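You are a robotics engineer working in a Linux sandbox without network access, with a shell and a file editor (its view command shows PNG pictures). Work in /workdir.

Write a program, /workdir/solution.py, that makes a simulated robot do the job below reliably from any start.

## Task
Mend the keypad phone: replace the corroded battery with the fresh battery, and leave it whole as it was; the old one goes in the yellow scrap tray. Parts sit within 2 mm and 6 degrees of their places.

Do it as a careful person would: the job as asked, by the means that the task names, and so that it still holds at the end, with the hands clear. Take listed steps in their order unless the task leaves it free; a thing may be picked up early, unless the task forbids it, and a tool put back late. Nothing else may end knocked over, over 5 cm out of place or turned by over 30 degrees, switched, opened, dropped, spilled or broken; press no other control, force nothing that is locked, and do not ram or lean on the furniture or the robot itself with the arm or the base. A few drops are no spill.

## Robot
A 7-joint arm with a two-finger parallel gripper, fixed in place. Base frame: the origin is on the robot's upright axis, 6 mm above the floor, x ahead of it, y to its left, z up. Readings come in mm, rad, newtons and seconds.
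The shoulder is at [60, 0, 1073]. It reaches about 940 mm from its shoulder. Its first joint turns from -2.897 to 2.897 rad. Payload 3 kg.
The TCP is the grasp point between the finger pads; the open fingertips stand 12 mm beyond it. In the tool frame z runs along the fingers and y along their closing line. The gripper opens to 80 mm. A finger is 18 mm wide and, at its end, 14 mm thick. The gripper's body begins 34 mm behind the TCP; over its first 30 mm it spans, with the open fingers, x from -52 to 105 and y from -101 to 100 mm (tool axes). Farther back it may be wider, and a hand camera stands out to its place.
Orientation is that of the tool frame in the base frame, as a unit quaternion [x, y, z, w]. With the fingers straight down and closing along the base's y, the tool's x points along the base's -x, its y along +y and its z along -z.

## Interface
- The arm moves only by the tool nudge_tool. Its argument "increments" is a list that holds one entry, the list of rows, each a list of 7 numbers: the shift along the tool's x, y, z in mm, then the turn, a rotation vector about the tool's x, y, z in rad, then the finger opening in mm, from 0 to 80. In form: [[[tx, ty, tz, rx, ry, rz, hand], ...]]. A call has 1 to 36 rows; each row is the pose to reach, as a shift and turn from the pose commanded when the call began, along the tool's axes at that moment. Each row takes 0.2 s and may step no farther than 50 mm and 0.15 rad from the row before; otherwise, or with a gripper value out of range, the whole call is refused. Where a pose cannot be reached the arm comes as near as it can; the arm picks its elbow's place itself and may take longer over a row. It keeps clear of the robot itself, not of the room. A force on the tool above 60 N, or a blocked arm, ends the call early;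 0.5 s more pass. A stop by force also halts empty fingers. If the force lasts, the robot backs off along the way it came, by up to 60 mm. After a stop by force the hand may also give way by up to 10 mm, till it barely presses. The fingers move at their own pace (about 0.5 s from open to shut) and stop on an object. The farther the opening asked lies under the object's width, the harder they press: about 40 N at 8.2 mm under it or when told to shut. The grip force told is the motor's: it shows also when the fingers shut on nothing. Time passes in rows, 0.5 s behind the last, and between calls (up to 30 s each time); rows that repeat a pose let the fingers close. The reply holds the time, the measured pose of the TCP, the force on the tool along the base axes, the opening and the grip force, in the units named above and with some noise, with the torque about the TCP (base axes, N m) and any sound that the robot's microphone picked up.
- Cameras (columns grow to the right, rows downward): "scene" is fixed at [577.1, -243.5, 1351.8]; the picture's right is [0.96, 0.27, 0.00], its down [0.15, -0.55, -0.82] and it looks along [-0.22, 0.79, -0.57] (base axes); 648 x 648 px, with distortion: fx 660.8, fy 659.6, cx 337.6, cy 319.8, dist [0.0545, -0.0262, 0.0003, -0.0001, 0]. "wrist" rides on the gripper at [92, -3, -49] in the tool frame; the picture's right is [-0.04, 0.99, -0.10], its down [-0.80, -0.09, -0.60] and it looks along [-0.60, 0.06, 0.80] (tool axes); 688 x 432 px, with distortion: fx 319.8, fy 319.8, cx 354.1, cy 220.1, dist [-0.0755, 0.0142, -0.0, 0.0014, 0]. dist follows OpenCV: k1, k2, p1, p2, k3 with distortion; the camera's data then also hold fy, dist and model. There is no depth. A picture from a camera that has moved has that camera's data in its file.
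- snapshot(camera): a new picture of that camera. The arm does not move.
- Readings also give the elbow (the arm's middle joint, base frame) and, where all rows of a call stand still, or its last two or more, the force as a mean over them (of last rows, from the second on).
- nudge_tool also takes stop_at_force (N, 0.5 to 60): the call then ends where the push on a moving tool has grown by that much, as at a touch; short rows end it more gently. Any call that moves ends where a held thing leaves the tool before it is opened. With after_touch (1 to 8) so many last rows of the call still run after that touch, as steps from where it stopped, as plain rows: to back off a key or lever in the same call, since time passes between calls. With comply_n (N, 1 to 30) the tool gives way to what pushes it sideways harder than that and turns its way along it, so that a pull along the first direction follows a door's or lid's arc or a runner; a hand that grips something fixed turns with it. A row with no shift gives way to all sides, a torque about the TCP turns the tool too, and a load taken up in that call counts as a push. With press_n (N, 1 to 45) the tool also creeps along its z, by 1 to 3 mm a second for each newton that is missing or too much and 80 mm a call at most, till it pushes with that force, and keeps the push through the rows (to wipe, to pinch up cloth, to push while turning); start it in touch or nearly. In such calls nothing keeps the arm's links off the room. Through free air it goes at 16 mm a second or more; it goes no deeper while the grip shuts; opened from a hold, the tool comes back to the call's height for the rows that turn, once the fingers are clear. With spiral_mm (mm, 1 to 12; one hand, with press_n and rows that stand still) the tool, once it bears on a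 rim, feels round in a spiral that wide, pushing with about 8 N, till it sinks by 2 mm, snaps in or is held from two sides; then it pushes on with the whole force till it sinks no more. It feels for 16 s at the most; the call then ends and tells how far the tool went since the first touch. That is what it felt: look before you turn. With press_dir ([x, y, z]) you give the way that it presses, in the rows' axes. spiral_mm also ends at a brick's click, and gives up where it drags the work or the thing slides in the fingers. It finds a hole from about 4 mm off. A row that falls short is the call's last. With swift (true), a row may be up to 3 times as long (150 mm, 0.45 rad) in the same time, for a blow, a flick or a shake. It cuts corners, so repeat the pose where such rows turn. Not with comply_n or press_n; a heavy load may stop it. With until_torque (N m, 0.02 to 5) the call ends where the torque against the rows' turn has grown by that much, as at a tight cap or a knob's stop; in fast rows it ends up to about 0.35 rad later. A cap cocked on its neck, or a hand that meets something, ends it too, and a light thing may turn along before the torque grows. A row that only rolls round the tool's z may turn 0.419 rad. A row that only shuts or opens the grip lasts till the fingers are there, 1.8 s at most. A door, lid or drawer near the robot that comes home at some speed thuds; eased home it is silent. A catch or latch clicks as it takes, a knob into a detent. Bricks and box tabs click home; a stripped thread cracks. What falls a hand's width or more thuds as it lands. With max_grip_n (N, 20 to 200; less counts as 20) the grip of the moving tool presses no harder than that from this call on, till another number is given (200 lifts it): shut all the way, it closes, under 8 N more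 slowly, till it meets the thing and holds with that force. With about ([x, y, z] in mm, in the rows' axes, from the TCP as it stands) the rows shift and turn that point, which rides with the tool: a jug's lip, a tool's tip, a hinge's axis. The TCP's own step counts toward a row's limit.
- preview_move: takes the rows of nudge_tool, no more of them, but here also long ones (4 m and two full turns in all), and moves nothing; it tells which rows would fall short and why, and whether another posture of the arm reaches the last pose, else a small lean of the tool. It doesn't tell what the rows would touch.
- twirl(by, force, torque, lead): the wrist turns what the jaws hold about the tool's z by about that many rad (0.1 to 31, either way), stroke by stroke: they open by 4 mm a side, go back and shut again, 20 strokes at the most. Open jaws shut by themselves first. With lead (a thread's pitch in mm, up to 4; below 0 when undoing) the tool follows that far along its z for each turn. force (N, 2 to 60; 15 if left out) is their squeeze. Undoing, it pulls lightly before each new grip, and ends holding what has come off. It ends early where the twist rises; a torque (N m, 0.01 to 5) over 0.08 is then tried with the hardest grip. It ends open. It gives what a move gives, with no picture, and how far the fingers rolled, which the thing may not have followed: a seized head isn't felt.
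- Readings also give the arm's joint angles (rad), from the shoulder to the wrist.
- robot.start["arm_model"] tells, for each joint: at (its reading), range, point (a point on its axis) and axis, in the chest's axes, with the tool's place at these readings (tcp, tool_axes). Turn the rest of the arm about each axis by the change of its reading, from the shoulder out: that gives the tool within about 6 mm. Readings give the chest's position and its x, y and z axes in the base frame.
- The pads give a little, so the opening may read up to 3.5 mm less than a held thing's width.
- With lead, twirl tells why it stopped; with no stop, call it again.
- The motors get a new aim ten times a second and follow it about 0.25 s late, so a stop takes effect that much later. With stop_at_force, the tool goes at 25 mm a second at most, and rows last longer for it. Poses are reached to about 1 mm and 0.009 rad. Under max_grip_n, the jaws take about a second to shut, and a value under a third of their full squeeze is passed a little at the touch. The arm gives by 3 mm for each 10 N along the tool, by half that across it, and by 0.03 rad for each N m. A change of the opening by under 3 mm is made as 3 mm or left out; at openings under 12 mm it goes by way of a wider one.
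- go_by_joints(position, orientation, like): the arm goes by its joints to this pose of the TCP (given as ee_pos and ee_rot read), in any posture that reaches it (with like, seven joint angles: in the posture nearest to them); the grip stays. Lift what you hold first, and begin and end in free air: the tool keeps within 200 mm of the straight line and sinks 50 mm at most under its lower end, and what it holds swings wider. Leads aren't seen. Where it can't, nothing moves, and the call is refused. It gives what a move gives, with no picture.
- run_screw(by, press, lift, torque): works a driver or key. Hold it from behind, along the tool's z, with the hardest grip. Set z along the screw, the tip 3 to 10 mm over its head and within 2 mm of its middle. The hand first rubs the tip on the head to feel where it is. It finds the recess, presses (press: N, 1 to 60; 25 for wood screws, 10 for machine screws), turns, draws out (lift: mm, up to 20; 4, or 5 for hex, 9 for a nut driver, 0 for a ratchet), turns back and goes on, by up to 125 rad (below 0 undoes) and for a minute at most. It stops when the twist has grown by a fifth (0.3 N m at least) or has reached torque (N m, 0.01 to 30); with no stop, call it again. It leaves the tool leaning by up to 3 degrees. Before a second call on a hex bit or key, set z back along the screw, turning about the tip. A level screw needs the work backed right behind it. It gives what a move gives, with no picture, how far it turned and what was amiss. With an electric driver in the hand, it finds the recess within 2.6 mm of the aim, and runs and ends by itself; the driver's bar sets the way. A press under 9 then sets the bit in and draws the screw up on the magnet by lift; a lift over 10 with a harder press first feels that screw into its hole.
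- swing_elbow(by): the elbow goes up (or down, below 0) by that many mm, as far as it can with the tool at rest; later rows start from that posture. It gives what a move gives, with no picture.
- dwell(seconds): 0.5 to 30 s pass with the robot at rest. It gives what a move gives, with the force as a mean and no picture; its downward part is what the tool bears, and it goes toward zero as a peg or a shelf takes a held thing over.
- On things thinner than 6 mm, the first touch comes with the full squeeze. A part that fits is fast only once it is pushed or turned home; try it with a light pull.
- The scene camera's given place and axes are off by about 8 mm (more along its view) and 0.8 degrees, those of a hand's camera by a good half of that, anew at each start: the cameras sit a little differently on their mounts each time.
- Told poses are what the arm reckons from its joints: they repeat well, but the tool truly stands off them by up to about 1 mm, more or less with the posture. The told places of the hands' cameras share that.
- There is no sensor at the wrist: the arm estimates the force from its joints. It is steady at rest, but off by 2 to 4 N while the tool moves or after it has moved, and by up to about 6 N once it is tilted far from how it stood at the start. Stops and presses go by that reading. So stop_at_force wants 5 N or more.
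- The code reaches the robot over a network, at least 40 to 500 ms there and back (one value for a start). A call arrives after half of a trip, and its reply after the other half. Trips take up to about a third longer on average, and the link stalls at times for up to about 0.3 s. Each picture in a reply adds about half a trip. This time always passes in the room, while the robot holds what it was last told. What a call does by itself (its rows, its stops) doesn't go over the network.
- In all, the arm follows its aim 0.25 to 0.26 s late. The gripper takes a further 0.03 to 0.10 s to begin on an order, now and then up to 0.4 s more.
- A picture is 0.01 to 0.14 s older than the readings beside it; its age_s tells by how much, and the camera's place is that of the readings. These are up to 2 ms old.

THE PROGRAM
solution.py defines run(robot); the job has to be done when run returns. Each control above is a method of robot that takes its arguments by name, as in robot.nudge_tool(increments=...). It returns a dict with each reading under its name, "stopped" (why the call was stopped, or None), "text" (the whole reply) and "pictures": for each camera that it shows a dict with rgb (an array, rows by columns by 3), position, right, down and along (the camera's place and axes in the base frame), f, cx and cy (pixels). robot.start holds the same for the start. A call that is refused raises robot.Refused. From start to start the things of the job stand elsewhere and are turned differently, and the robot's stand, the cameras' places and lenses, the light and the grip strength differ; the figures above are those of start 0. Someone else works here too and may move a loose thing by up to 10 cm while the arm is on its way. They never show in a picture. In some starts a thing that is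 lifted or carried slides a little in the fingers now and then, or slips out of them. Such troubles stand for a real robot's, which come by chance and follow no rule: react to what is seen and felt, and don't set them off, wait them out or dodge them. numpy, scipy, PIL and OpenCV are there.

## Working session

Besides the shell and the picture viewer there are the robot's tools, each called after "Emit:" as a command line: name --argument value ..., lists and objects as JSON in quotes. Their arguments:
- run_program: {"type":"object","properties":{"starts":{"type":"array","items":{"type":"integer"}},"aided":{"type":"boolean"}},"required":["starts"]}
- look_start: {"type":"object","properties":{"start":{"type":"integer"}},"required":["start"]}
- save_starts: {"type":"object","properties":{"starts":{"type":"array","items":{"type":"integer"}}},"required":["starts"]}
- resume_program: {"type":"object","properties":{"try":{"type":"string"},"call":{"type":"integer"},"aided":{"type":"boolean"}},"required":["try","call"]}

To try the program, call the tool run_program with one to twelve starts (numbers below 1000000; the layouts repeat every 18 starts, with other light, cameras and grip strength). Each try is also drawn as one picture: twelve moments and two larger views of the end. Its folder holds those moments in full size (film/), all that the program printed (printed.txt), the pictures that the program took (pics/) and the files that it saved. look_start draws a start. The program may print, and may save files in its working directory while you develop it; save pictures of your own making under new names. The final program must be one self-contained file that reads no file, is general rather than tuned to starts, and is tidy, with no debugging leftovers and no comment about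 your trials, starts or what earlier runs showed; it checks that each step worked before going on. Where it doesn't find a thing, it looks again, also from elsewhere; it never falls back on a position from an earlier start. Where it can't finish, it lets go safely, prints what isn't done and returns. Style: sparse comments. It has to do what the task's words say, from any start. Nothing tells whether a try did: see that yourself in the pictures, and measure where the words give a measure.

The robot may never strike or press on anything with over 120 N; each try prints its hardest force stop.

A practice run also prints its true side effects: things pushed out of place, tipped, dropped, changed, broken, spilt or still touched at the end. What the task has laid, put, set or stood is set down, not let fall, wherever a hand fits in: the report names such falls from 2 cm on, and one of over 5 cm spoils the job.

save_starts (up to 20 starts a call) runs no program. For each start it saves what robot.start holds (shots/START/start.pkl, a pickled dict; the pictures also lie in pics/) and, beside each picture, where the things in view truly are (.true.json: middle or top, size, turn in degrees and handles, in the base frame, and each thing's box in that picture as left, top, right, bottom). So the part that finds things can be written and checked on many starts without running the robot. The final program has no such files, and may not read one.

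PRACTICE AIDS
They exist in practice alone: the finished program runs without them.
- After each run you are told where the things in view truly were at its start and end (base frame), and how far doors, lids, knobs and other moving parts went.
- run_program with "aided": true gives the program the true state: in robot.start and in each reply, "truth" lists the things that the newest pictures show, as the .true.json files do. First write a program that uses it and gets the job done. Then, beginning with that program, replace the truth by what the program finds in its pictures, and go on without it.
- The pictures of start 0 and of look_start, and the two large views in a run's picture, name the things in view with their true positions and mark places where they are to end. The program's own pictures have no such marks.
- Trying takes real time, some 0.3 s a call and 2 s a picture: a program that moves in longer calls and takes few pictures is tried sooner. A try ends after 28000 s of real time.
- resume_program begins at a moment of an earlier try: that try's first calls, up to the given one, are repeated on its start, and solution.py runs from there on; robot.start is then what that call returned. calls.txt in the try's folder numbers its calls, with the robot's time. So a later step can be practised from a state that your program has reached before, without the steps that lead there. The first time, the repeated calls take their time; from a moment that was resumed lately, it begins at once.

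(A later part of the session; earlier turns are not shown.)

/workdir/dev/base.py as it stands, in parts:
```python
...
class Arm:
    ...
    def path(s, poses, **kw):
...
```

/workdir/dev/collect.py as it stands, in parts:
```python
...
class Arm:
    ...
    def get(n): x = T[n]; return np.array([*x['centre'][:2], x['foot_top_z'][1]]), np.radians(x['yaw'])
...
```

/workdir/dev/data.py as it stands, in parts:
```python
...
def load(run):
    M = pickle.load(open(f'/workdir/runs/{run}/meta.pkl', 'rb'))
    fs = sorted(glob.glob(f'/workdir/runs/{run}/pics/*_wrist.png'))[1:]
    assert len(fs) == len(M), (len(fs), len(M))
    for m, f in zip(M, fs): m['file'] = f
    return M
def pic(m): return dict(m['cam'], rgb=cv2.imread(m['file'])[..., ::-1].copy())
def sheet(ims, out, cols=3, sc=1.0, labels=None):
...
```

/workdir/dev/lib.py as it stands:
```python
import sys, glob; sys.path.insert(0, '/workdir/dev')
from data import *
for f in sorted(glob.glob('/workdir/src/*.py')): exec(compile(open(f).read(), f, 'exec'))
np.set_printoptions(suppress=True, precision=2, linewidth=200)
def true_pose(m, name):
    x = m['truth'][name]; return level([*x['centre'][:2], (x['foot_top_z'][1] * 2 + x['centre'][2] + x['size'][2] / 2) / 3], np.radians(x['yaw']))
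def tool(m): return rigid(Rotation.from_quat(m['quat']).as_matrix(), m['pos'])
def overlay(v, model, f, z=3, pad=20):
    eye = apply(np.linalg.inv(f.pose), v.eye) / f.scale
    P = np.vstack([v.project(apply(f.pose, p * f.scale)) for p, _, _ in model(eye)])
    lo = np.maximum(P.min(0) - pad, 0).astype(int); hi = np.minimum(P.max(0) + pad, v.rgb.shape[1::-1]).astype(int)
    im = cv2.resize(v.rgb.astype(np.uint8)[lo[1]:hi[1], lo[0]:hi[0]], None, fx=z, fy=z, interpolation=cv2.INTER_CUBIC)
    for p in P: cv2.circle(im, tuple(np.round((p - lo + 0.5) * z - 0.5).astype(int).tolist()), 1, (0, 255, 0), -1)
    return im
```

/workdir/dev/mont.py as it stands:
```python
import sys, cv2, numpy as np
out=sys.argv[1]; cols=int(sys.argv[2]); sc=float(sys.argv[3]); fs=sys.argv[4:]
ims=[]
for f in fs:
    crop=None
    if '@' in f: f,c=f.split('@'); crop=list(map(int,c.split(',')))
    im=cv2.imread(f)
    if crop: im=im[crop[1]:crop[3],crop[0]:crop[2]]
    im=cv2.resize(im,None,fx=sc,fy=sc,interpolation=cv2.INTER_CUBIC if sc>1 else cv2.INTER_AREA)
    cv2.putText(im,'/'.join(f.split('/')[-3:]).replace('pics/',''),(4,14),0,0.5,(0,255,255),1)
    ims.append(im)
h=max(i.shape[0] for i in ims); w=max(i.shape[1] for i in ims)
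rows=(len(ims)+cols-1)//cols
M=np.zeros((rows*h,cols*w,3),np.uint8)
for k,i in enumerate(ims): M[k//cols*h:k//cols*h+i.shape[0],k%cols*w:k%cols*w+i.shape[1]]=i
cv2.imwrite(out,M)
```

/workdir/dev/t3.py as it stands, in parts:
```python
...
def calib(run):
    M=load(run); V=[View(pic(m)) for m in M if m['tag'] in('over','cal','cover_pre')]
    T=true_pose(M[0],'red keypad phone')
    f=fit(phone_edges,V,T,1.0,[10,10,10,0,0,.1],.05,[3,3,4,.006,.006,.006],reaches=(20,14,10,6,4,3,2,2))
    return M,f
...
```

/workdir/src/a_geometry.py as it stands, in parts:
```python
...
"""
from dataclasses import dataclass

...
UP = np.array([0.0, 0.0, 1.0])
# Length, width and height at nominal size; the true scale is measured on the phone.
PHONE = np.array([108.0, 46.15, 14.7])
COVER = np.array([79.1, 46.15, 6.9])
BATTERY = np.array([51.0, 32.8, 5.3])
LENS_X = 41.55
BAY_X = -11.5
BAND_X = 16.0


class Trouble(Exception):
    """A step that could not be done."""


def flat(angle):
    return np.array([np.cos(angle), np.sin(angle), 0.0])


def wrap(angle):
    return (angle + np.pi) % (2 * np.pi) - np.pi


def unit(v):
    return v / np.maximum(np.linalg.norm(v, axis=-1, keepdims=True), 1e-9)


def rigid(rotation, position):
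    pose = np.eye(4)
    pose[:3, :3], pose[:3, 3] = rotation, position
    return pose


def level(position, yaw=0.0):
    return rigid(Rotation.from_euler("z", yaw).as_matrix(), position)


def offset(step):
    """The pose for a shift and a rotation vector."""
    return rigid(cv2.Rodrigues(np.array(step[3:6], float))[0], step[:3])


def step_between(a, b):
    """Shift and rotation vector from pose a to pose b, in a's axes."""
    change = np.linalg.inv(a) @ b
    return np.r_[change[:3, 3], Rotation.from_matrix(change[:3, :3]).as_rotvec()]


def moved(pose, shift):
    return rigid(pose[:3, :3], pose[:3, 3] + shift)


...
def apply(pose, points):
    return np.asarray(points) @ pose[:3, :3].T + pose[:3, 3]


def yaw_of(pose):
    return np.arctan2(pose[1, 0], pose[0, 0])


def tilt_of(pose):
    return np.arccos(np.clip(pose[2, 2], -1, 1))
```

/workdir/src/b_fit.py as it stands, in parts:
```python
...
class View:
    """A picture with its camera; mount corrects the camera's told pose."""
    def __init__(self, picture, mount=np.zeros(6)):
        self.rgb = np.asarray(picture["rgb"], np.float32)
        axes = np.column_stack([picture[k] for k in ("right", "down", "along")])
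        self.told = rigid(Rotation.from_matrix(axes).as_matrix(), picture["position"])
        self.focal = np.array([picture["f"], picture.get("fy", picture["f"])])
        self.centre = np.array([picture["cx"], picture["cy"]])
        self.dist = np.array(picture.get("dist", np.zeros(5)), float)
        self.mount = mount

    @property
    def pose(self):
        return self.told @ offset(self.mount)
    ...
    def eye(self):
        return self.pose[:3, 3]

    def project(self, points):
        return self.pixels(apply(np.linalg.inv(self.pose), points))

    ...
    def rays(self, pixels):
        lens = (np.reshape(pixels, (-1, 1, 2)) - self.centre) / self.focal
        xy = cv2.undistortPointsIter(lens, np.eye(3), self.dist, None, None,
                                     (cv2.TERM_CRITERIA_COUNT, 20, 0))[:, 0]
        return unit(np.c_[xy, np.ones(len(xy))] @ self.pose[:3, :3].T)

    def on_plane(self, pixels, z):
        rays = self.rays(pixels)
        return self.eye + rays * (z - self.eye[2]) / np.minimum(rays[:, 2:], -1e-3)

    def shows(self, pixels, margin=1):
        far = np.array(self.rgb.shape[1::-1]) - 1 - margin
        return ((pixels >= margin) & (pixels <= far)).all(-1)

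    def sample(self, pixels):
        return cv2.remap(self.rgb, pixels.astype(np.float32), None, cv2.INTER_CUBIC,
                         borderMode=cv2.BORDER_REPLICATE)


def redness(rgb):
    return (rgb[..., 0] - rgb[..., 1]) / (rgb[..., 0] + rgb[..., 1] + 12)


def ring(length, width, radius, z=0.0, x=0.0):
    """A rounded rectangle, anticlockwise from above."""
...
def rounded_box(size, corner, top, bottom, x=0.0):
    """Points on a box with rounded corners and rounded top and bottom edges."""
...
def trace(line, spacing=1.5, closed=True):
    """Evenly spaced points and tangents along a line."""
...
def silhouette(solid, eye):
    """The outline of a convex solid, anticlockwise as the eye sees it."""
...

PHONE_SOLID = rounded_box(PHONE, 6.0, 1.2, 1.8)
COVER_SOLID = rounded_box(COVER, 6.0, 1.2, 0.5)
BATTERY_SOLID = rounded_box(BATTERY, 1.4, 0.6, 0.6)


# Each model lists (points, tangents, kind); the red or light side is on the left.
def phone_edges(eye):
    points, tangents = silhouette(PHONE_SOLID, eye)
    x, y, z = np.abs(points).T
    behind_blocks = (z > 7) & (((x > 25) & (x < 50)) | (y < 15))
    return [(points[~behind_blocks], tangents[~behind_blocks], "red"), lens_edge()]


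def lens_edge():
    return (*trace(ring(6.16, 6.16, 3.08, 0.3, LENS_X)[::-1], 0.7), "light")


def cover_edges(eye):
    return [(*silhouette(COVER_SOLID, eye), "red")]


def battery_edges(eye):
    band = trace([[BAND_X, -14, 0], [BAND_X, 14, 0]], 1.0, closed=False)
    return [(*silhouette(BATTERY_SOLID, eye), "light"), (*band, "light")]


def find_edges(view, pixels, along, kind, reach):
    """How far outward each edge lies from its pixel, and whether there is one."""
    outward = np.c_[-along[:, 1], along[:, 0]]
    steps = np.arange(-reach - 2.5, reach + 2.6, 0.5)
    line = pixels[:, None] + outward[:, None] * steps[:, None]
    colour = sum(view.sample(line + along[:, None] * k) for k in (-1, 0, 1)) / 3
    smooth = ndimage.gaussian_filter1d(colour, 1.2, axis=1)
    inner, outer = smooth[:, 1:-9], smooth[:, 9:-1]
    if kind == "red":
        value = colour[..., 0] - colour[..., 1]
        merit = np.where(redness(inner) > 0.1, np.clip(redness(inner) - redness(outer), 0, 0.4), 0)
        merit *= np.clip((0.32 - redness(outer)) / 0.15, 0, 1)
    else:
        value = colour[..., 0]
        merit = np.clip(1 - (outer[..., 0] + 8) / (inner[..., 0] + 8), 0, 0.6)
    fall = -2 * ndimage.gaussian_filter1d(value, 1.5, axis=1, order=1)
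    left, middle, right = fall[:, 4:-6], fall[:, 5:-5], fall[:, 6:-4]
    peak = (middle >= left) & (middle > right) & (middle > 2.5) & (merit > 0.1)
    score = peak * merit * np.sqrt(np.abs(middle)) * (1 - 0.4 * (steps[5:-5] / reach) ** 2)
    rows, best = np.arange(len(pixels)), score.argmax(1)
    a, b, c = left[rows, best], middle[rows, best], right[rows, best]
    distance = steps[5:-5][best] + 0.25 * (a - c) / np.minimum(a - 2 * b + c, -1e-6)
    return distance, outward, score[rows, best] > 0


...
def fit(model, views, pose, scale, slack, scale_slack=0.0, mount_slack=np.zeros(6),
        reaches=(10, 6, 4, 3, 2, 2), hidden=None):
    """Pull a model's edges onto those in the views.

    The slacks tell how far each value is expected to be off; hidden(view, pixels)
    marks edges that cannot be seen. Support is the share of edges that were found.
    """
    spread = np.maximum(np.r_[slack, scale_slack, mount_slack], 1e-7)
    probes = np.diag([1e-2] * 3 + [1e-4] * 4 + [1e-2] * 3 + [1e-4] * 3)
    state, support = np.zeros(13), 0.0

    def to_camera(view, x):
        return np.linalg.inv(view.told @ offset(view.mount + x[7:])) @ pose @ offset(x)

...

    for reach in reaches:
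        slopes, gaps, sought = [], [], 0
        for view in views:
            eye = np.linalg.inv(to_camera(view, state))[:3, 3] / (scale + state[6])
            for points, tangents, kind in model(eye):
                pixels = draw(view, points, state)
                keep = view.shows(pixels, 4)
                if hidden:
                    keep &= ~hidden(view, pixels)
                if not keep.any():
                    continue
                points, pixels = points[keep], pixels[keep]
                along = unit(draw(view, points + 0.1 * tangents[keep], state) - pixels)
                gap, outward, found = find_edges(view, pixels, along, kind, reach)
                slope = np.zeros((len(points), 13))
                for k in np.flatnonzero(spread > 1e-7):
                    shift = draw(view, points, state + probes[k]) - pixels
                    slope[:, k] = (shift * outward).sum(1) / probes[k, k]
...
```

View /workdir/pics/m2.png

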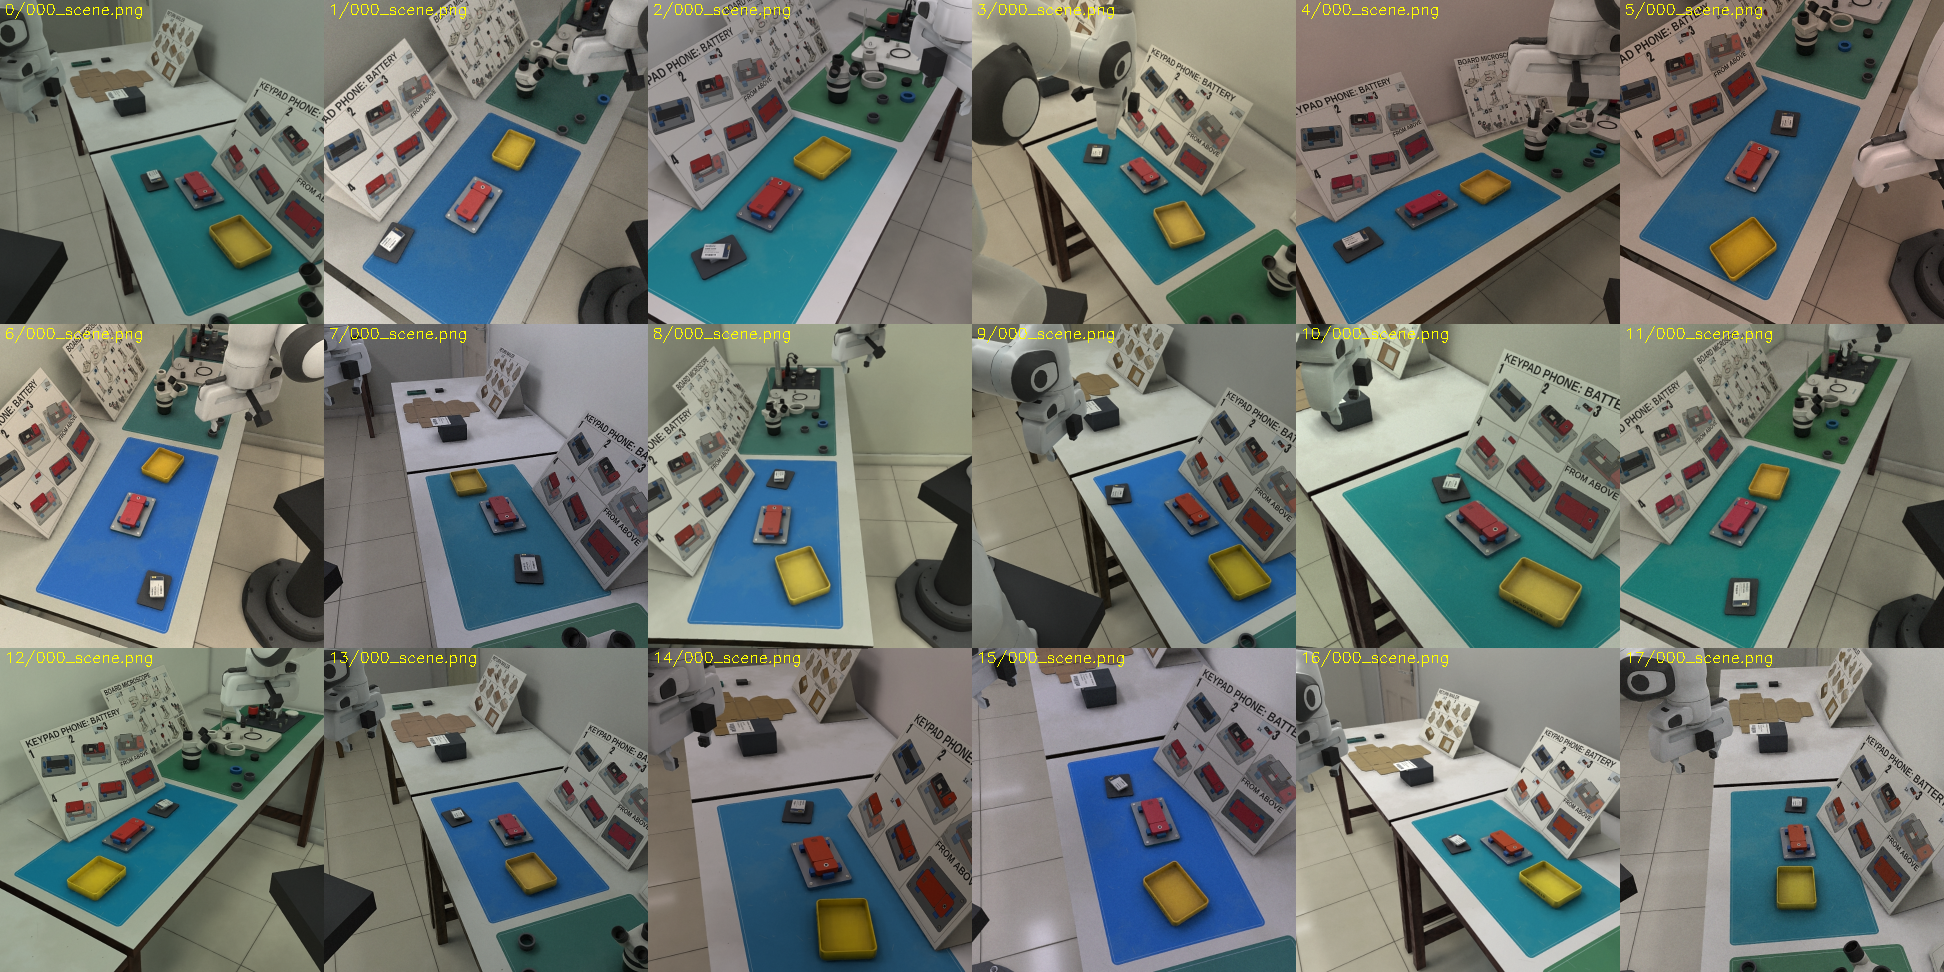

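```bash
cd /workdir && cat > dev/truths.py <<'EOF'
import json,glob,numpy as np
def truths(s):
    T={}
    for f in glob.glob(f'/workdir/shots/{s}/pics/*.true.json'):
        j=json.load(open(f))
        for x in (j if isinstance(j,list) else j.get('things',j)): T[x['name']]=x
    return T
def layout(l):
    T={}
    for s in (l+36,l+18,l): T.update(truths(s))
    return T
EOF
python3 - <<'EOF'
import sys; sys.path.insert(0,'/workdir/dev')
from truths import *
names=set()
for l in range(18):
    T=layout(l); names|=set(T); p=T['red keypad phone']; y=np.radians(p['yaw']); R=np.array([[np.cos(y),np.sin(y)],[-np.sin(y),np.cos(y)]])
    rel=lambda x:(R@(np.array(x.get('centre',x.get('top')))-p['centre'])[:2]).round().astype(int).tolist()
    print(l,'sh',rel({'centre':[60,0,0]}),'tray',rel(T['yellow scrap tray']),T['yellow scrap tray']['size'][:2],T['yellow scrap tray']['yaw']-p['yaw'],'bat',rel(T['fresh battery']),(T['fresh battery']['yaw']-p['yaw']+180)%360-180,[(k[:18],rel(x),x['size'],x['yaw']-p['yaw']) for k,x in T.items() if len(x['size'])>2 and x['size'][2]>40 and np.linalg.norm(rel(x))<620])
print(names)
EOF
python3 dev/mont.py pics/m2.png 3 1 runs/012_start7/film/0[258]*.png
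```

```text
0 sh [155, -599] tray [213, 3] [122.0, 97.0] 5.0 bat [-95, -99] -1.0 [('leaflet', [109, 201], [420.0, 193.0, 265.0], 4.0)]
1 sh [228, -627] tray [218, -6] [122.0, 95.0] 2.0 bat [-198, 123] -3.0 [('optical head', [473, 69], [93.0, 99.0, 142.0], 11.0)]
2 sh [238, -717] tray [190, -33] [125.0, 96.0] -11.0 bat [-172, 15] -62.0 []
3 sh [328, -566] tray [215, -34] [128.0, 99.0] -13.0 bat [-159, -71] 144.0 [('leaflet', [-54, 171], [420.0, 193.0, 265.0], 5.0)]
4 sh [238, -651] tray [184, -28] [122.0, 97.0] 5.0 bat [-198, -5] -4.0 [('optical head', [444, -3], [95.0, 101.0, 145.0], 19.0)]
5 sh [298, -671] tray [-212, -92] [123.0, 94.0] -26.0 bat [173, -19] 19.0 []
6 sh [271, -624] tray [215, -22] [123.0, 99.0] -12.0 bat [-197, -137] 18.0 [('optical head', [526, 59], [85.0, 91.0, 130.0], 38.0)]Traceback (most recent call last):
  File "<stdin>", line 7, in <module>
KeyError: 'yellow scrap tray'
```

View /workdir/pics/m2.png

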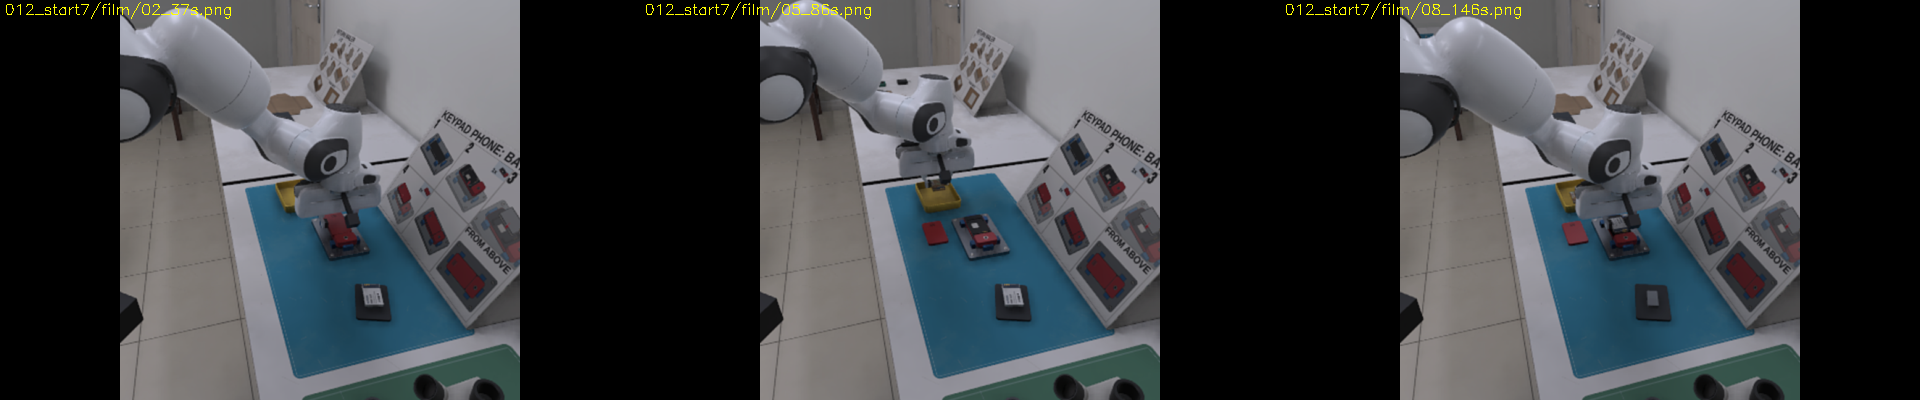

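```bash
cd /workdir && python3 - <<'EOF'
a=open('src/a_geometry.py').read()
i,j=a.index('PHONE = '),a.index('class Trouble')
a=a[:i]+'''PHONE = np.array([108.0, 46.15, 14.7])
HEAD = np.array([28.4, 46.15, 6.9])
COVER = np.array([78.9, 46.2, 6.7])
BATTERY = np.array([51.3, 32.9, 5.3])
TRAY = np.array([122.0, 96.0, 25.0])
LENS_X = 41.55
GRILLE_X = -28.0
BAND_X = 15.0
COVER_SEAT = np.array([-14.55, 0.0, 0.0])
BATTERY_SEAT = np.array([-10.6, 0.0, -1.8])
JIG_HEIGHT = 31.0

FINGERTIPS = np.array([[-9.0, 0.0, 12.0], [9.0, 0.0, 12.0]])
HAND = np.array([[x, y, -34.0] for x in (-28, 28) for y in (-101, -50, 0, 50, 101)]
                + [[108, -22, -34], [108, 22, -34], [-52, -25, -45], [-52, 25, -45]]
                + [[x, y, z] for x in (-65, 65) for y in (-65, 65) for z in (-130, -300)])


'''+a[j:]
a=a.rstrip()+'''


def apart(a, b):
    return np.linalg.norm(a[:2, 3] - b[:2, 3])


'''
open('src/a_geometry.py','w').write(a)
b=open('src/b_fit.py').read()
b=b.replace('''        self.mount = mount

''','''        self.mount = mount
        self.hidden = np.zeros(self.rgb.shape[:2], np.uint8)

''',1)
b=b.replace('''        return ((pixels >= margin) & (pixels <= far)).all(-1)
''','''        inside = np.clip(pixels, margin, far)
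        column, row = np.moveaxis(inside.astype(int), -1, 0)
        return (inside == pixels).all(-1) & (self.hidden[row, column] == 0)

    def hide(self, solid):
        outline = cv2.convexHull(np.clip(self.project(solid), -3000, 3000).astype(np.int32))
        cv2.fillConvexPoly(self.hidden, outline, 1)
''')
b=b.replace('''                         borderMode=cv2.BORDER_REPLICATE)
''','''                         borderMode=cv2.BORDER_REPLICATE).clip(0)

    def flatten(self, pose, half, step):
        """The picture laid on a pose's xy plane, half[i] steps each way, and where it is valid."""
        x, y = np.meshgrid(*(np.arange(-h, h + 1) * step for h in half))
        pixels = self.project(apply(pose, np.dstack([x, y, 0 * x])))
        return self.sample(pixels), self.shows(pixels)
''')
i,j=b.index('PHONE_SOLID ='),b.index('def find_edges')
b=b[:i]+'''PHONE_SOLID = rounded_box(PHONE, 6.0, 1.2, 1.8)
HEAD_SOLID = rounded_box(HEAD, 6.0, 1.2, 0.5, (PHONE[0] - HEAD[0]) / 2)
COVER_SOLID = rounded_box(COVER, 5.9, 1.1, 0.9)
BATTERY_SOLID = rounded_box(BATTERY, 1.6, 0.4, 0.6)
LENS_EDGE = (*trace(ring(6.16, 6.16, 3.08, 0.3, LENS_X)[::-1], 0.7), "light")
BAND_EDGE = (*trace([[BAND_X, -14, 0], [BAND_X, 14, 0]], 1.0, closed=False), "light")


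# Each model lists (points, tangents, kind); the red or light side is on the left.
def phone_edges(eye):
    points, tangents = silhouette(PHONE_SOLID, eye)
    x, y, z = np.abs(points).T
    behind_blocks = (z > 7) & (((x > 25) & (x < 50)) | (y < 15))
    return [(points[~behind_blocks], tangents[~behind_blocks], "red"), LENS_EDGE]


def head_edges(eye):
    points, tangents = silhouette(HEAD_SOLID, eye)
    upper = points[:, 2] > -5
    return [(points[upper], tangents[upper], "red"), LENS_EDGE]


def cover_edges(eye):
    return [(*silhouette(COVER_SOLID, eye), "red")]


def fresh_edges(eye):
    return [(*silhouette(BATTERY_SOLID, eye), "light"), BAND_EDGE]


def corroded_edges(eye):
    return [(*silhouette(BATTERY_SOLID, eye), "any")]


'''+b[j:]
i,j=b.index('    if kind == "red":'),b.index('    left, middle, right')
b=b[:i]+'''    falls = -2 * ndimage.gaussian_filter1d(colour, 1.5, axis=1, order=1)
    if kind == "red":
        fall = falls[..., 0] - falls[..., 1]
        merit = np.where(redness(inner) > 0.1, np.clip(redness(inner) - redness(outer), 0, 0.4), 0)
        merit *= np.clip((0.32 - redness(outer)) / 0.15, 0, 1)
    elif kind == "light":
        fall = -2 * ndimage.gaussian_filter1d(colour.min(-1), 1.5, axis=1, order=1)
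        merit = np.clip(1 - (outer.min(-1) + 8) / (inner.min(-1) + 8), 0, 0.6)
    else:
        fall, merit = np.abs(falls).max(-1), 1.0
'''+b[j:]
b=b.replace('reaches=(10, 6, 4, 3, 2, 2), hidden=None)','reaches=(10, 6, 4, 3, 2, 2))').replace('''                if hidden:
                    keep &= ~hidden(view, pixels)
''','').replace('''expected to be off; hidden(view, pixels)
    marks edges that cannot be seen. Support is''','''expected to be off.
    Support is''')
open('src/b_fit.py','w').write(b.rstrip()+'\n\n\n')
EOF
cat > src/c_find.py <<'EOF'
# ---------------------------------------------------------------- finding things

def red(rgb):
    r, g, b = np.moveaxis(rgb, -1, 0)
    return np.clip((redness(rgb) - 0.12) / 0.15, 0, 1) * (g - b < 0.25 * r)


def yellow(rgb):
    r, g, b = np.moveaxis(rgb, -1, 0)
    return np.clip(((np.minimum(r, g) - b) / (g + b + 12) - 0.15) / 0.12, 0, 1)


def light(rgb):
    return np.sqrt(rgb.min(-1))


def matlike(rgb):
    return (rgb[..., 2] - rgb[..., 0]) / (rgb[..., 2] + rgb[..., 0] + 12) > 0.25


def sketch(size, *marks):
    """A top face at a pixel per mm; each mark is (x from, x to, y from, y to, shade)."""
    x, y = np.meshgrid(*(np.arange(-h, h + 1) for h in np.round(size[:2] / 2 + size[1] / 6)))
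    face = ((np.abs(x) < size[0] / 2) & (np.abs(y) < size[1] / 2)).astype(np.float32)
    for x0, x1, y0, y1, shade in marks:
        face[(x >= x0) & (x <= x1) & (y >= y0) & (y <= y1)] = shade
    return face


@dataclass(eq=False)
class Part:
    name: str
    size: np.ndarray
    edges: object
    tint: object
    pattern: np.ndarray = None
    seat: np.ndarray = None
    pose: np.ndarray = None


def soften(image, sigma):
    return cv2.GaussianBlur(image.astype(np.float32), None, sigma)


def resemblance(part, view, pose, scale):
    rgb, valid = view.flatten(pose, np.array(part.pattern.shape[1::-1]) // 2, scale)
    if valid.mean() < 0.6:
        return 0.0
    a, b = (soften(image, 1.2)[valid] for image in (part.tint(rgb), part.pattern))
    return unit((a - a.mean(0)).ravel()) @ unit((b - b.mean(0)).ravel())


def search(part, view, heights, scale, allowed):
    """Level poses at which the picture resembles a part, the best first."""
    found, half = [], 170
    for z in heights:
        centre = view.on_plane(view.centre, z)[0]
        step = np.linalg.norm(centre - view.eye) / half
        rgb, valid = view.flatten(level(centre), (half, half), step)
        plan = part.tint(rgb)
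        plan[~valid] = np.median(plan[valid], axis=0)
        plan = soften(plan, 1.2 / step)
        plan[::2] += 0.02  # keeps blank areas from matching anything
        pattern = cv2.resize(soften(part.pattern, 1.2), None, fx=scale / step, fy=scale / step)
        middle = (np.array(pattern.shape[1::-1]) - 1) / 2
        for degrees in range(0, 360, 10):
            turn = cv2.getRotationMatrix2D((half, half), degrees, 1)
            turned = cv2.warpAffine(plan, turn, plan.shape[:2], flags=cv2.INTER_NEAREST,
                                    borderMode=cv2.BORDER_REPLICATE)
            scores = cv2.matchTemplate(turned, pattern, cv2.TM_CCOEFF_NORMED)
            for _ in range(3):
                _, score, _, corner = cv2.minMaxLoc(scores)
                shift = np.r_[(corner + middle - half) * step, 0]
                found.append((score, level(centre, np.radians(degrees)) @ level(shift)))
                cv2.circle(scores, corner, int(25 / step), 0, -1)
    best = []
    for score, pose in sorted(found, key=lambda entry: -entry[0]):
        if score > 0.55 and allowed(pose) and all(apart(pose, other) > 15 for other in best):
            best.append(pose)
            log('   cand', part.name, round(score, 2), pose)  #DEV
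            if len(best) == 3:
                break
    return best


def sight_phone(view):
    """Roughly where the red thing on the mat is, by its direction and apparent size."""
    mask = (soften(red(view.rgb), 1.5) > 0.5).astype(np.uint8)
    _, _, stats, centres = cv2.connectedComponentsWithStats(mask)
    circle = np.array([flat(a)[:2] for a in np.linspace(0, 2 * np.pi, 48)])
    for area, centre in sorted(zip(stats[1:, 4], centres[1:]), key=lambda blob: -blob[0]):
        around = centre + np.sqrt(area) * np.array([1.6, 1.9])[:, None, None] * circle
        if area < 200 or (matlike(view.sample(around)) & view.shows(around)).mean() < 0.5:
            continue
        ray = view.rays(centre)[0]
        face = PHONE[0] * PHONE[1] * abs(ray[2]) + PHONE[:2].mean() * PHONE[2] * np.hypot(*ray[:2])
        solid_angle = area * (ray @ view.pose[:3, 2]) ** 3 / view.focal.prod()
        return view.eye + ray * np.sqrt(face / solid_angle)
    return None


def crossing(eyes, rays):
    """The points nearest to several rays each, and how far the rays miss them."""
    across = np.eye(3) - rays[..., :, None] * rays[..., None, :]
    eyes = np.array(eyes)[:, None, :, None]
    points = np.linalg.solve(across.sum(0) + 1e-9 * np.eye(3), (across @ eyes).sum(0))
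    return points[..., 0], np.linalg.norm(across @ (points - eyes), axis=(2, 3)).max(0)


def stereo_points(views):
    sift = cv2.SIFT_create(contrastThreshold=0.01)
    features = []
    for view in views:
        grey = cv2.normalize(view.rgb.mean(-1), None, 0, 255, cv2.NORM_MINMAX, cv2.CV_8U)
        marks, codes = sift.detectAndCompute(grey, 1 - view.hidden)
        if len(marks) > 10:
            features.append((view.eye, view.rays([mark.pt for mark in marks]), codes))
    cloud = [np.empty((0, 3))]
    for (eye_a, rays_a, codes_a), (eye_b, rays_b, codes_b) in combinations(features, 2):
        pairs = [(best.queryIdx, best.trainIdx)
                 for best, second in cv2.BFMatcher().knnMatch(codes_a, codes_b, k=2)
                 if best.distance < 0.8 * second.distance]
        if pairs and np.linalg.norm(eye_a - eye_b) > 60:
            a, b = np.transpose(pairs)
            points, miss = crossing([eye_a, eye_b], np.array([rays_a[a], rays_b[b]]))
            cloud.append(points[miss < 1.0])
    return np.vstack(cloud)


@dataclass
class Board:
    """An upright board: x runs along it and z points out of its face."""
    pose: np.ndarray
    half_width: float

    def clearance(self, points):
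        x, _, z = apply(np.linalg.inv(self.pose), points).T
        return np.maximum(z, np.abs(x) - self.half_width).min()


def find_board(views, phone):
    cloud = stereo_points(views) - phone
    cloud = cloud[(cloud[:, 2] > -10) & (np.linalg.norm(cloud, axis=1) < 450)]
    if len(cloud) < 25:
        return None
    a, b, c = cloud[np.random.default_rng(0).integers(len(cloud), size=(3, 1500))]
    normals = unit(np.cross(b - a, c - a))
    near = np.abs(normals @ cloud.T - (normals * a).sum(1)[:, None]) < 3
    near[np.hypot(*normals.T[:2]) < 0.6] = False
    face = cloud[near[near.sum(1).argmax()]] + phone
    if len(face) < 25:
        return None
    middle = face.mean(0)
    normal = np.linalg.svd(face - middle, full_matrices=False)[2][2]
    normal *= np.sign(normal @ (phone - middle))
    along = unit(np.cross(UP, normal))
    ends = np.sort((face - middle) @ along)[[0, -1]]
    axes = np.column_stack([along, np.cross(normal, along), normal])
    log('board', len(face), len(cloud), middle + along * ends.mean(), normal, np.ptp(ends))  #DEV
    return Board(rigid(axes, middle + along * ends.mean()), np.ptp(ends) / 2 + 45)


EOF
sed -i 's/^from dataclasses import dataclass/from dataclasses import dataclass\nfrom itertools import combinations, product/' src/a_geometry.py
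cat > src/d_arm.py <<'EOF'
# ---------------------------------------------------------------- the arm

def pointing_down(heading, pitch):
    """Tool axes with the camera looking along heading; pitch lifts the camera's side."""
    return Rotation.from_euler("ZY", [heading, pitch]).as_matrix() @ np.diag([-1.0, 1.0, -1.0])


def tip_height(pose):
    return apply(pose, FINGERTIPS)[:, 2].min()


def with_tips_at(pose, z):
    return moved(pose, (z - tip_height(pose)) * UP)


def hand_on(turn, pitch):
    """The tool's pose in a part's frame with the fingertips on the middle of its top."""
    axes = pointing_down(turn, pitch)
    contact = np.array([-5 * np.tanh(pitch / 0.2), 0.0, 12.0])
    return with_tips_at(rigid(axes, -axes @ contact), 0.0)


class Arm:
    REACH = 716.0
    TO_WRIST = 207.0
    WRIST_OFFSET = 88.0

    def __init__(self, robot):
        self.robot = robot
        self.now = robot.start
        self.opening = 80.0
        self.held_width = 0.0
        self.mount = np.zeros(6)
        self.camera = np.linalg.inv(self.pose) @ View(robot.start["pictures"]["wrist"]).told
        model = robot.start["arm_model"]
        self.shoulder = np.add(robot.start["chest position"], model["point"][1])
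        self.roll_middle = np.mean(model["range"][6])
        self.roll_span = np.ptp(model["range"][6]) / 2

    @property
    def pose(self):
        return rigid(Rotation.from_quat(self.now["ee_rot"]).as_matrix(), self.now["ee_pos"])

    @property
    def force(self):
        return np.array(self.now.get("mean force", self.now["wrist_force"]), float)

    @property
    def width(self):
        return self.now["gripper_width"]

    def spare_reach(self, pose):
        """What is left of the arm's stretch or of the wrist's roll (a radian counts 100 mm)."""
        x, y, z = pose[:3, :3].T @ (pose[:3, 3] - self.shoulder)
        stretch = np.hypot(z - self.TO_WRIST, np.hypot(x, y) - self.WRIST_OFFSET)
        roll = wrap(np.arctan2(y, -x) - self.roll_middle)
        return min(self.REACH - stretch, 100 * (self.roll_span - abs(roll) - 0.05))

    def heading(self, pose):
        """The tool's heading, counted so that a turn never crosses the wrist's stop."""
        x, y, _ = pose[:3, 3] - self.shoulder
        middle = np.arctan2(y, x) - self.roll_middle
        return middle + wrap(np.arctan2(-pose[0, 1], pose[1, 1]) - middle)

    def path(self, a, b, step):
        turn = self.heading(b) - self.heading(a)
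        lean = step_between(level(np.zeros(3), turn) @ a, b) * [0, 0, 0, 1, 1, 1]
        shift = b[:3, 3] - a[:3, 3]
        count = int(max(np.linalg.norm(shift) / step, (abs(turn) + np.linalg.norm(lean)) / 0.14)) + 1
        return [rigid((level(np.zeros(3), t * turn) @ a @ offset(t * lean))[:3, :3], a[:3, 3] + t * shift)
                for t in np.arange(1, count + 1) / count]

    def move(self, goal, step=35.0, hold=1, **options):
        """Go from the measured pose to a goal; tells whether a touch stopped the move."""
        start = self.pose
        poses = self.path(start, goal, step) + [goal] * hold
        for k in range(0, len(poses), 36):
            rows = [[*map(float, step_between(start, pose)), float(self.opening)]
                    for pose in poses[k:k + 36]]
            start = poses[k:k + 36][-1]
            self.now = self.robot.nudge_tool(increments=[rows], **options)
            stopped = self.now["stopped"]
            if self.held_width and (self.width < self.held_width - 8 or "left the tool" in str(stopped)):
                self.held_width = 0.0
                raise Trouble("the part slipped out of the fingers")
            if stopped and "stop_at_force" not in options:
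                raise Trouble(f"the arm was stopped: {stopped}")
            if stopped:
                return True
        return False

    def shift(self, by, **options):
        return self.move(moved(self.pose, np.asarray(by)), **options)

    def settle(self, goal):
        for _ in range(4):
            error = np.abs(step_between(self.pose, goal))
            if error[:3].max() < 0.25 and error[3:].max() < 0.005:
                break
            self.move(goal, step=4)

    def open(self, opening):
        self.held_width = 0.0
        if min(opening, 80.0) != self.opening:
            self.opening = min(opening, 80.0)
            self.move(self.pose, hold=2)

    def grip(self, width):
        self.opening = 0.0
        self.move(self.pose, hold=3, max_grip_n=40)
        log('grip', self.width, round(width, 1), self.now['grasp_force'])  #DEV
        if not width - 5 < self.width < width + 3:
            self.open(width + 14)
            raise Trouble("the fingers did not close on the part")
        self.held_width = self.width

    def lower(self, depth, step=1.2):
        """Go down until something is touched; tells whether it was."""
        return self.shift(-depth * UP, step=step, hold=0, stop_at_force=7)

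    def unload(self, load):
        """The small sideways shift that gives way to a load on the tool."""
        sideways = load * [1, 1, 0]
        size = np.linalg.norm(sideways)
        return unit(sideways) * np.clip((size - 1.0) / 4, 0, 1.5)

    def push(self, force, rest, until_click=False):
        """Press straight down from a touch and ease off again; tells whether it clicked."""
        start, travel, clicked = self.pose, np.zeros(3), False
        for _ in range(24):
            load = self.force - rest
            if load[2] > force - 1 or (clicked and until_click) or apart(self.pose, start) > 4:
                break
            change = self.unload(load) - min(1.6, (force - load[2]) / 2.5 + 0.3) * UP
            self.shift(change, hold=2)
            travel += change
            clicked |= bool(self.now.get("heard"))
        log('push', self.force - rest, clicked, step_between(start, self.pose)[:3], travel)  #DEV
        self.shift(self.pose[:3, 3] - start[:3, 3] - travel, step=4)
        return clicked

    def pull(self, bearing):
        """Draw the held part up by a few mm while bearing sideways with the given force."""
        start, rest = self.pose, self.force
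        for k in range(30):
            load = self.force - rest
            if self.pose[2, 3] > start[2, 3] + 3:
                return
            if load[2] < -45:
                break
            sideways = self.unload(load + bearing) * (apart(self.pose, start) < 2.5)
            building = k < 6 and np.linalg.norm(sideways) > 1.0
            self.shift(sideways + (0.0 if building else 1.5) * UP, hold=2)
            log('   pull', self.force - rest, self.pose[:3, 3] - start[:3, 3], self.now.get('heard'))  #DEV
        raise Trouble("the part does not come out")

    def picture(self):
        view = View(self.robot.snapshot(camera="wrist")["pictures"]["wrist"], self.mount)
        view.tool = view.told @ np.linalg.inv(self.camera)
        pad = [(x, y, z) for x in (-10, 10) for y in (-0.5, 15.5) for z in (-8, 13)]
        stem = [(x, y, z) for x in (-12, 12) for y, z in ((6, -6), (17, -6), (14, -40), (34, -40))]
        for side, solid in product((-1, 1), (pad, stem)):
            view.hide(apply(view.tool, np.add(solid, [0, self.width / 2, 0]) * [1, side, 1]))
        return view


EOF
cat >> dev/lib.py <<'EOF'
def log(*a):
    if VERBOSE: print(*[np.r_[x[:3,3],np.degrees([yaw_of(x),tilt_of(x)])].round(1) if getattr(x,'shape',0)==(4,4) else x for x in a])
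VERBOSE=True
class FakeArm(Arm):
    def __init__(s,m,mount):
        s.now=dict(ee_pos=m['pos'],ee_rot=m['quat'],gripper_width=m['width']); s.mount=mount; s.m=m; s.robot=s
        s.camera=np.linalg.inv(s.pose)@View(pic(m)).told
    def snapshot(s,camera): return dict(pictures=dict(wrist=pic(s.m)))
def view_of(m,mount=np.zeros(6)): return FakeArm(m,mount).picture()
battery_edges=fresh_edges
EOF
cd dev && cat > t5.py <<'EOF'
from t3 import *
import pickle,time,os,lib
from truths import truths
for s in sorted(map(int,os.listdir('/workdir/shots'))):
    r=pickle.load(open(f'/workdir/shots/{s}/start.pkl','rb')); p=sight_phone(View(r['pictures']['scene']))
    print(s, None if p is None else (p-truths(s)['red keypad phone']['centre']).round(),end='; ')
ims=[]
for run in ['012_start%d'%i for i in (0,2,7,10,17)]:
    M,f=calib(run); V=[view_of(m,f.mount) for m in M if m['tag'] in ('over','cal')]
    print(run,[None if (p:=sight_phone(v)) is None else (p-f.pose[:3,3]).round() for v in V[:2]]); t=time.time()
    b=find_board(V,f.pose[:3,3]); L=M[-1]['truth'].get('leaflet'); print(time.time()-t,L)
    if L and b:
        LP=level(L['centre'],np.radians(L['yaw'])); print(apply(np.linalg.inv(b.pose),apply(LP,[[-210,-96,-132],[210,-96,-132],[210,44,132]])),b.half_width)
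    for m in M:
        if m['tag'] in ('cover_there','fresh_up') or m is M[0]:
            v=view_of(m,f.mount); im=v.rgb.copy(); im[...,1]+=60*v.hidden; ims.append(im.clip(0,255).astype(np.uint8)[200:,60:-60])
sheet(ims,'/workdir/pics/m.png',3)
EOF
python3 t5.py
```

```text
0 [ 19.  29. -27.]; 1 [-26.  15.  26.]; 2 [ -8. -16.   2.]; 3 [-13.  71. -49.]; 4 [-17.  -0.   3.]; 5 [-4. -6. -2.]; 6 [  6. -10. -19.]; 7 [-2. -9. 19.]; 8 [ 38. -25. -47.]; 9 [ 18.  -4. -10.]; 10 [  5.  16. -12.]; 11 [-19.   7.  40.]; 12 [ 53.  -9. -20.]; 13 [ -4.  30. -28.]; 14 [-17.  -1. -18.]; 15 [-12.  10.  -2.]; 16 [ -5.   2. -17.]; 17 [ -68.   74. -101.]; 18 None; 19 [  1. -27.  11.]; 20 [-8. -6. -2.]; 21 [ -4.  41. -52.]; 22 [  1.   7. -15.]; 23 [  6. -13. -16.]; 24 [ -1.  -3. -14.]; 25 [-12.  14.  28.]; 26 [-2.  5.  1.]; 27 [-47.  -3.  17.]; 28 [-10.  14. -10.]; 29 [-23. -14.  41.]; 30 [ 43. -14. -47.]; 31 [  2. -12.   4.]; 32 [-21.   2.   4.]; 33 [ -5.  -3. -15.]; 34 [  5.   5. -25.]; 35 [-44.  57. -61.]; 38 [  6. -22. -10.]; 46 [ 8. -3. 15.]; 012_start0 [array([  2.,   1., -14.]), array([ -0.,   3., -12.])]
board 231 342 [565.08 533.03 786.42] [-0.65 -0.57  0.5 ] 290.2172419542549
0.3417811393737793 {'name': 'leaflet', 'centre': [662.0, 529.0, 867.0], 'size': [420.0, 193.0, 265.0], 'yaw': -48.0, 'tilt': 0, 'foot_top_z': [734.0, 1000.0]}
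[[-141.8   -58.77   -0.81]
 [ 278.16  -56.11   -5.46]
 [ 276.38  242.56    4.13]] 190.10862097712746
012_start2 [array([ -1.,  -1., -14.]), array([  3.,  -0., -13.])]
board 135 257 [ 744.23 -562.1   786.18] [-0.54  0.64  0.54] 276.47174279204023
0.3608107566833496 {'name': 'leaflet', 'centre': [746.0, -653.0, 869.0], 'size': [420.0, 193.0, 265.0], 'yaw': -140.0, 'tilt': 0, 'foot_top_z': [736.0, 1001.0]}
[[-152.84  -55.26   -5.18]
 [ 267.16  -54.51   -6.33]
 [ 266.7   243.16   19.91]] 183.23587139602012
012_start7 [array([-6.,  0.,  6.]), array([-4., -4.,  8.])]
board 138 244 [655.45 599.55 806.08] [-0.68 -0.54  0.5 ] 369.40221506041775
0.364835262298584 {'name': 'leaflet', 'centre': [721.0, 621.0, 879.0], 'size': [420.0, 193.0, 265.0], 'yaw': -52.0, 'tilt': 0, 'foot_top_z': [746.0, 1012.0]}
[[-186.89  -65.68   -4.25]
 [ 233.09  -68.07   -0.09]
 [ 234.68  230.59    9.92]] 229.70110753020887
012_start10 [array([-1.,  0., -7.]), array([-2.,  0., -4.])]
board 250 364 [438.51 636.77 797.24] [-0.58 -0.64  0.5 ] 395.3485804417983
0.44751954078674316 {'name': 'leaflet', 'centre': [481.0, 683.0, 866.0], 'size': [420.0, 193.0, 265.0], 'yaw': -42.0, 'tilt': 0, 'foot_top_z': [733.0, 999.0]}
[[-209.17  -71.97   -1.71]
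 [ 210.83  -70.78   -3.77]
 [ 210.04  227.87    6.48]] 242.67429022089914
012_start17 [array([  7.,   1., -27.]), array([ -1.,   7., -25.])]
board 158 261 [477.18 709.45 792.15] [-0.37 -0.79  0.5 ] 290.465268766852
0.30672478675842285 {'name': 'leaflet', 'centre': [566.0, 745.0, 872.0], 'size': [420.0, 193.0, 265.0], 'yaw': -25.0, 'tilt': 0, 'foot_top_z': [739.0, 1005.0]}
[[-144.57  -58.18   -3.43]
 [ 275.43  -58.51   -2.85]
 [ 275.66  240.14    7.33]] 190.232634383426
```

View /workdir/pics/m.png

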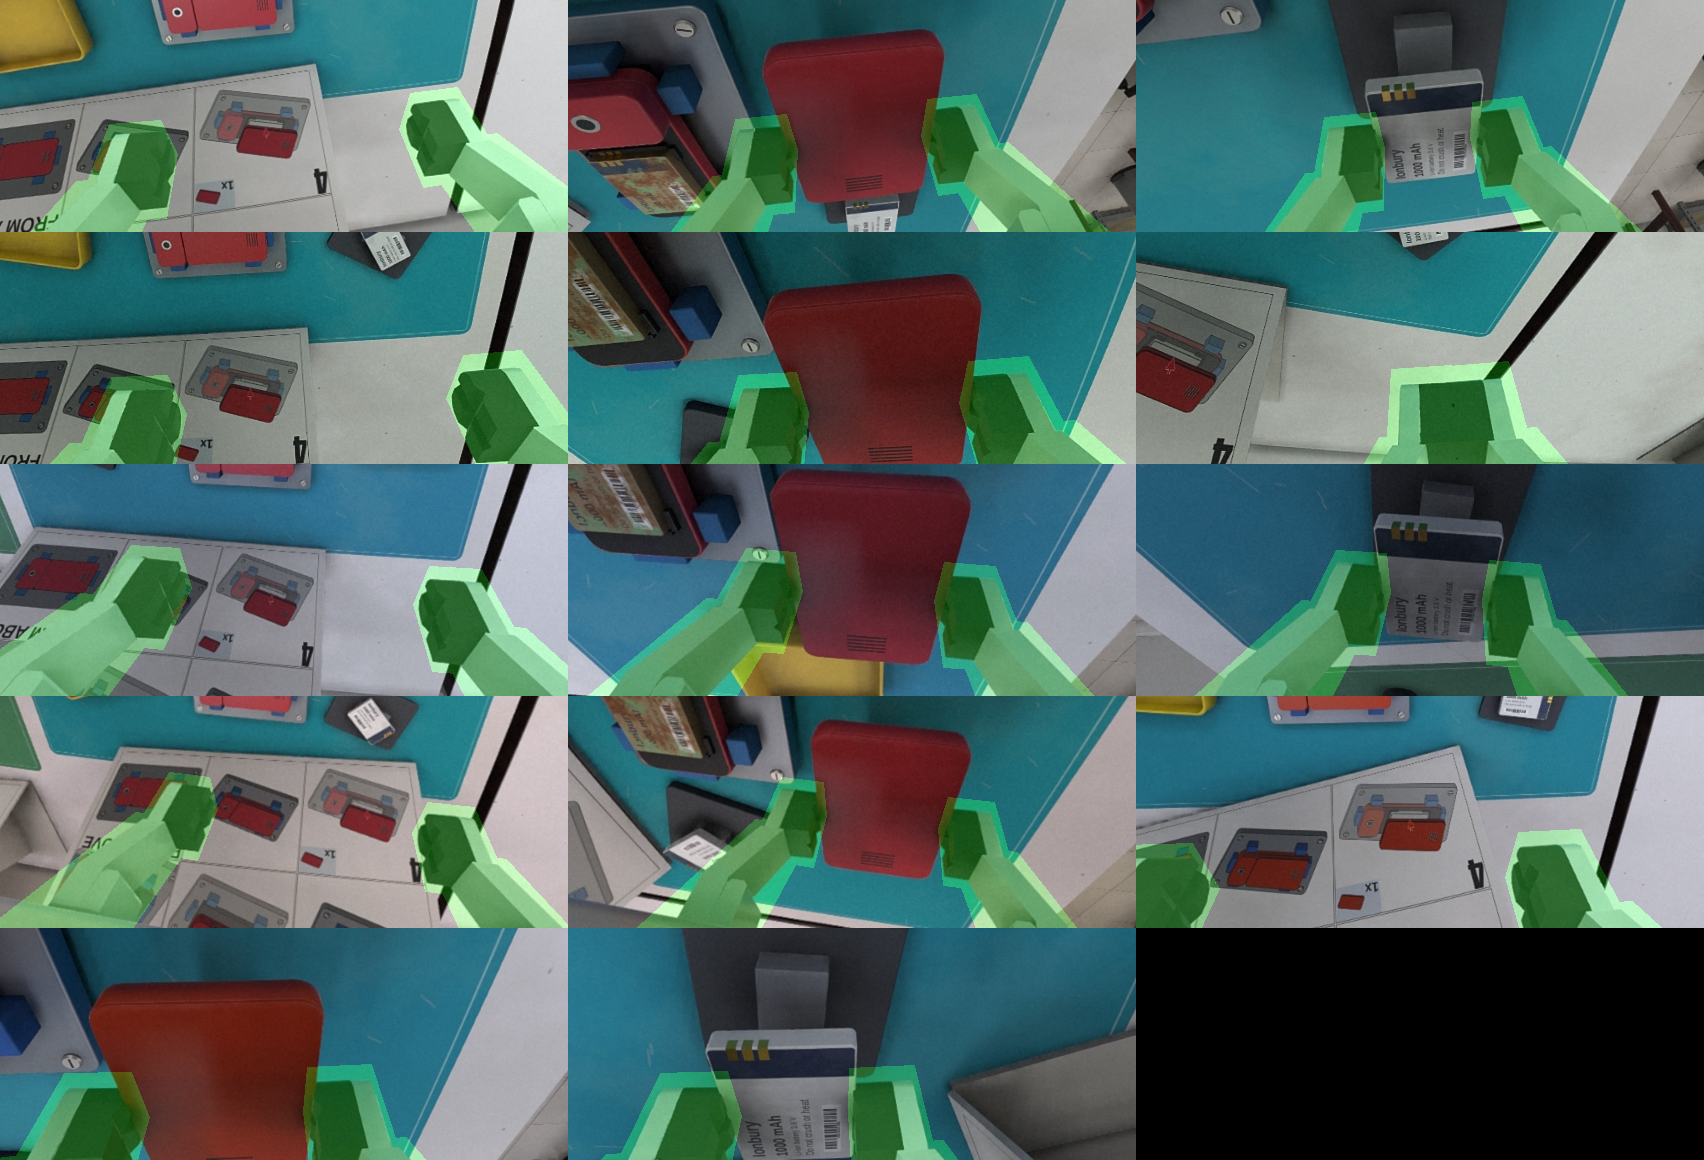

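```bash
cd /workdir/dev && cat > t6.py <<'EOF'
from lib import *
import pickle
from truths import truths
ims=[]
for s in (17,18,35,21,3,8,30,0):
    r=pickle.load(open(f'/workdir/shots/{s}/start.pkl','rb')); v=View(r['pictures']['scene'])
    c=v.project(np.array(truths(s)['red keypad phone']['centre'])).astype(int)
    im=v.rgb[c[1]-90:c[1]+90,c[0]-90:c[0]+90]; print(s,im[80:100,80:100].mean((0,1)),im[-20:,:20].mean((0,1)))
    ims+=[im.astype(np.uint8),(255*np.dstack([red(im),yellow(im),matlike(im)])).astype(np.uint8)]
sheet(ims,'/workdir/pics/m.png',8,1.2)
EOF
python3 t6.py
```

```text
17 [142.61  65.94  47.55] [ 42.84 103.44 119.83]
18 [130.95  50.94  26.16] [ 45.51  83.68 101.3 ]
35 [131.45  67.46  60.21] [ 19.02  94.01 118.67]
21 [135.87  53.95  61.57] [ 22.83 116.95 124.9 ]
3 [136.9   59.79  57.76] [ 68.39 125.97 130.5 ]
8 [156.71  75.65  65.13] [ 51.96 113.61 163.91]
30 [140.21  73.87  63.15] [ 52.97 109.62 127.53]
0 [99.6  46.24 49.6 ] [ 33.02 105.   106.95]
```

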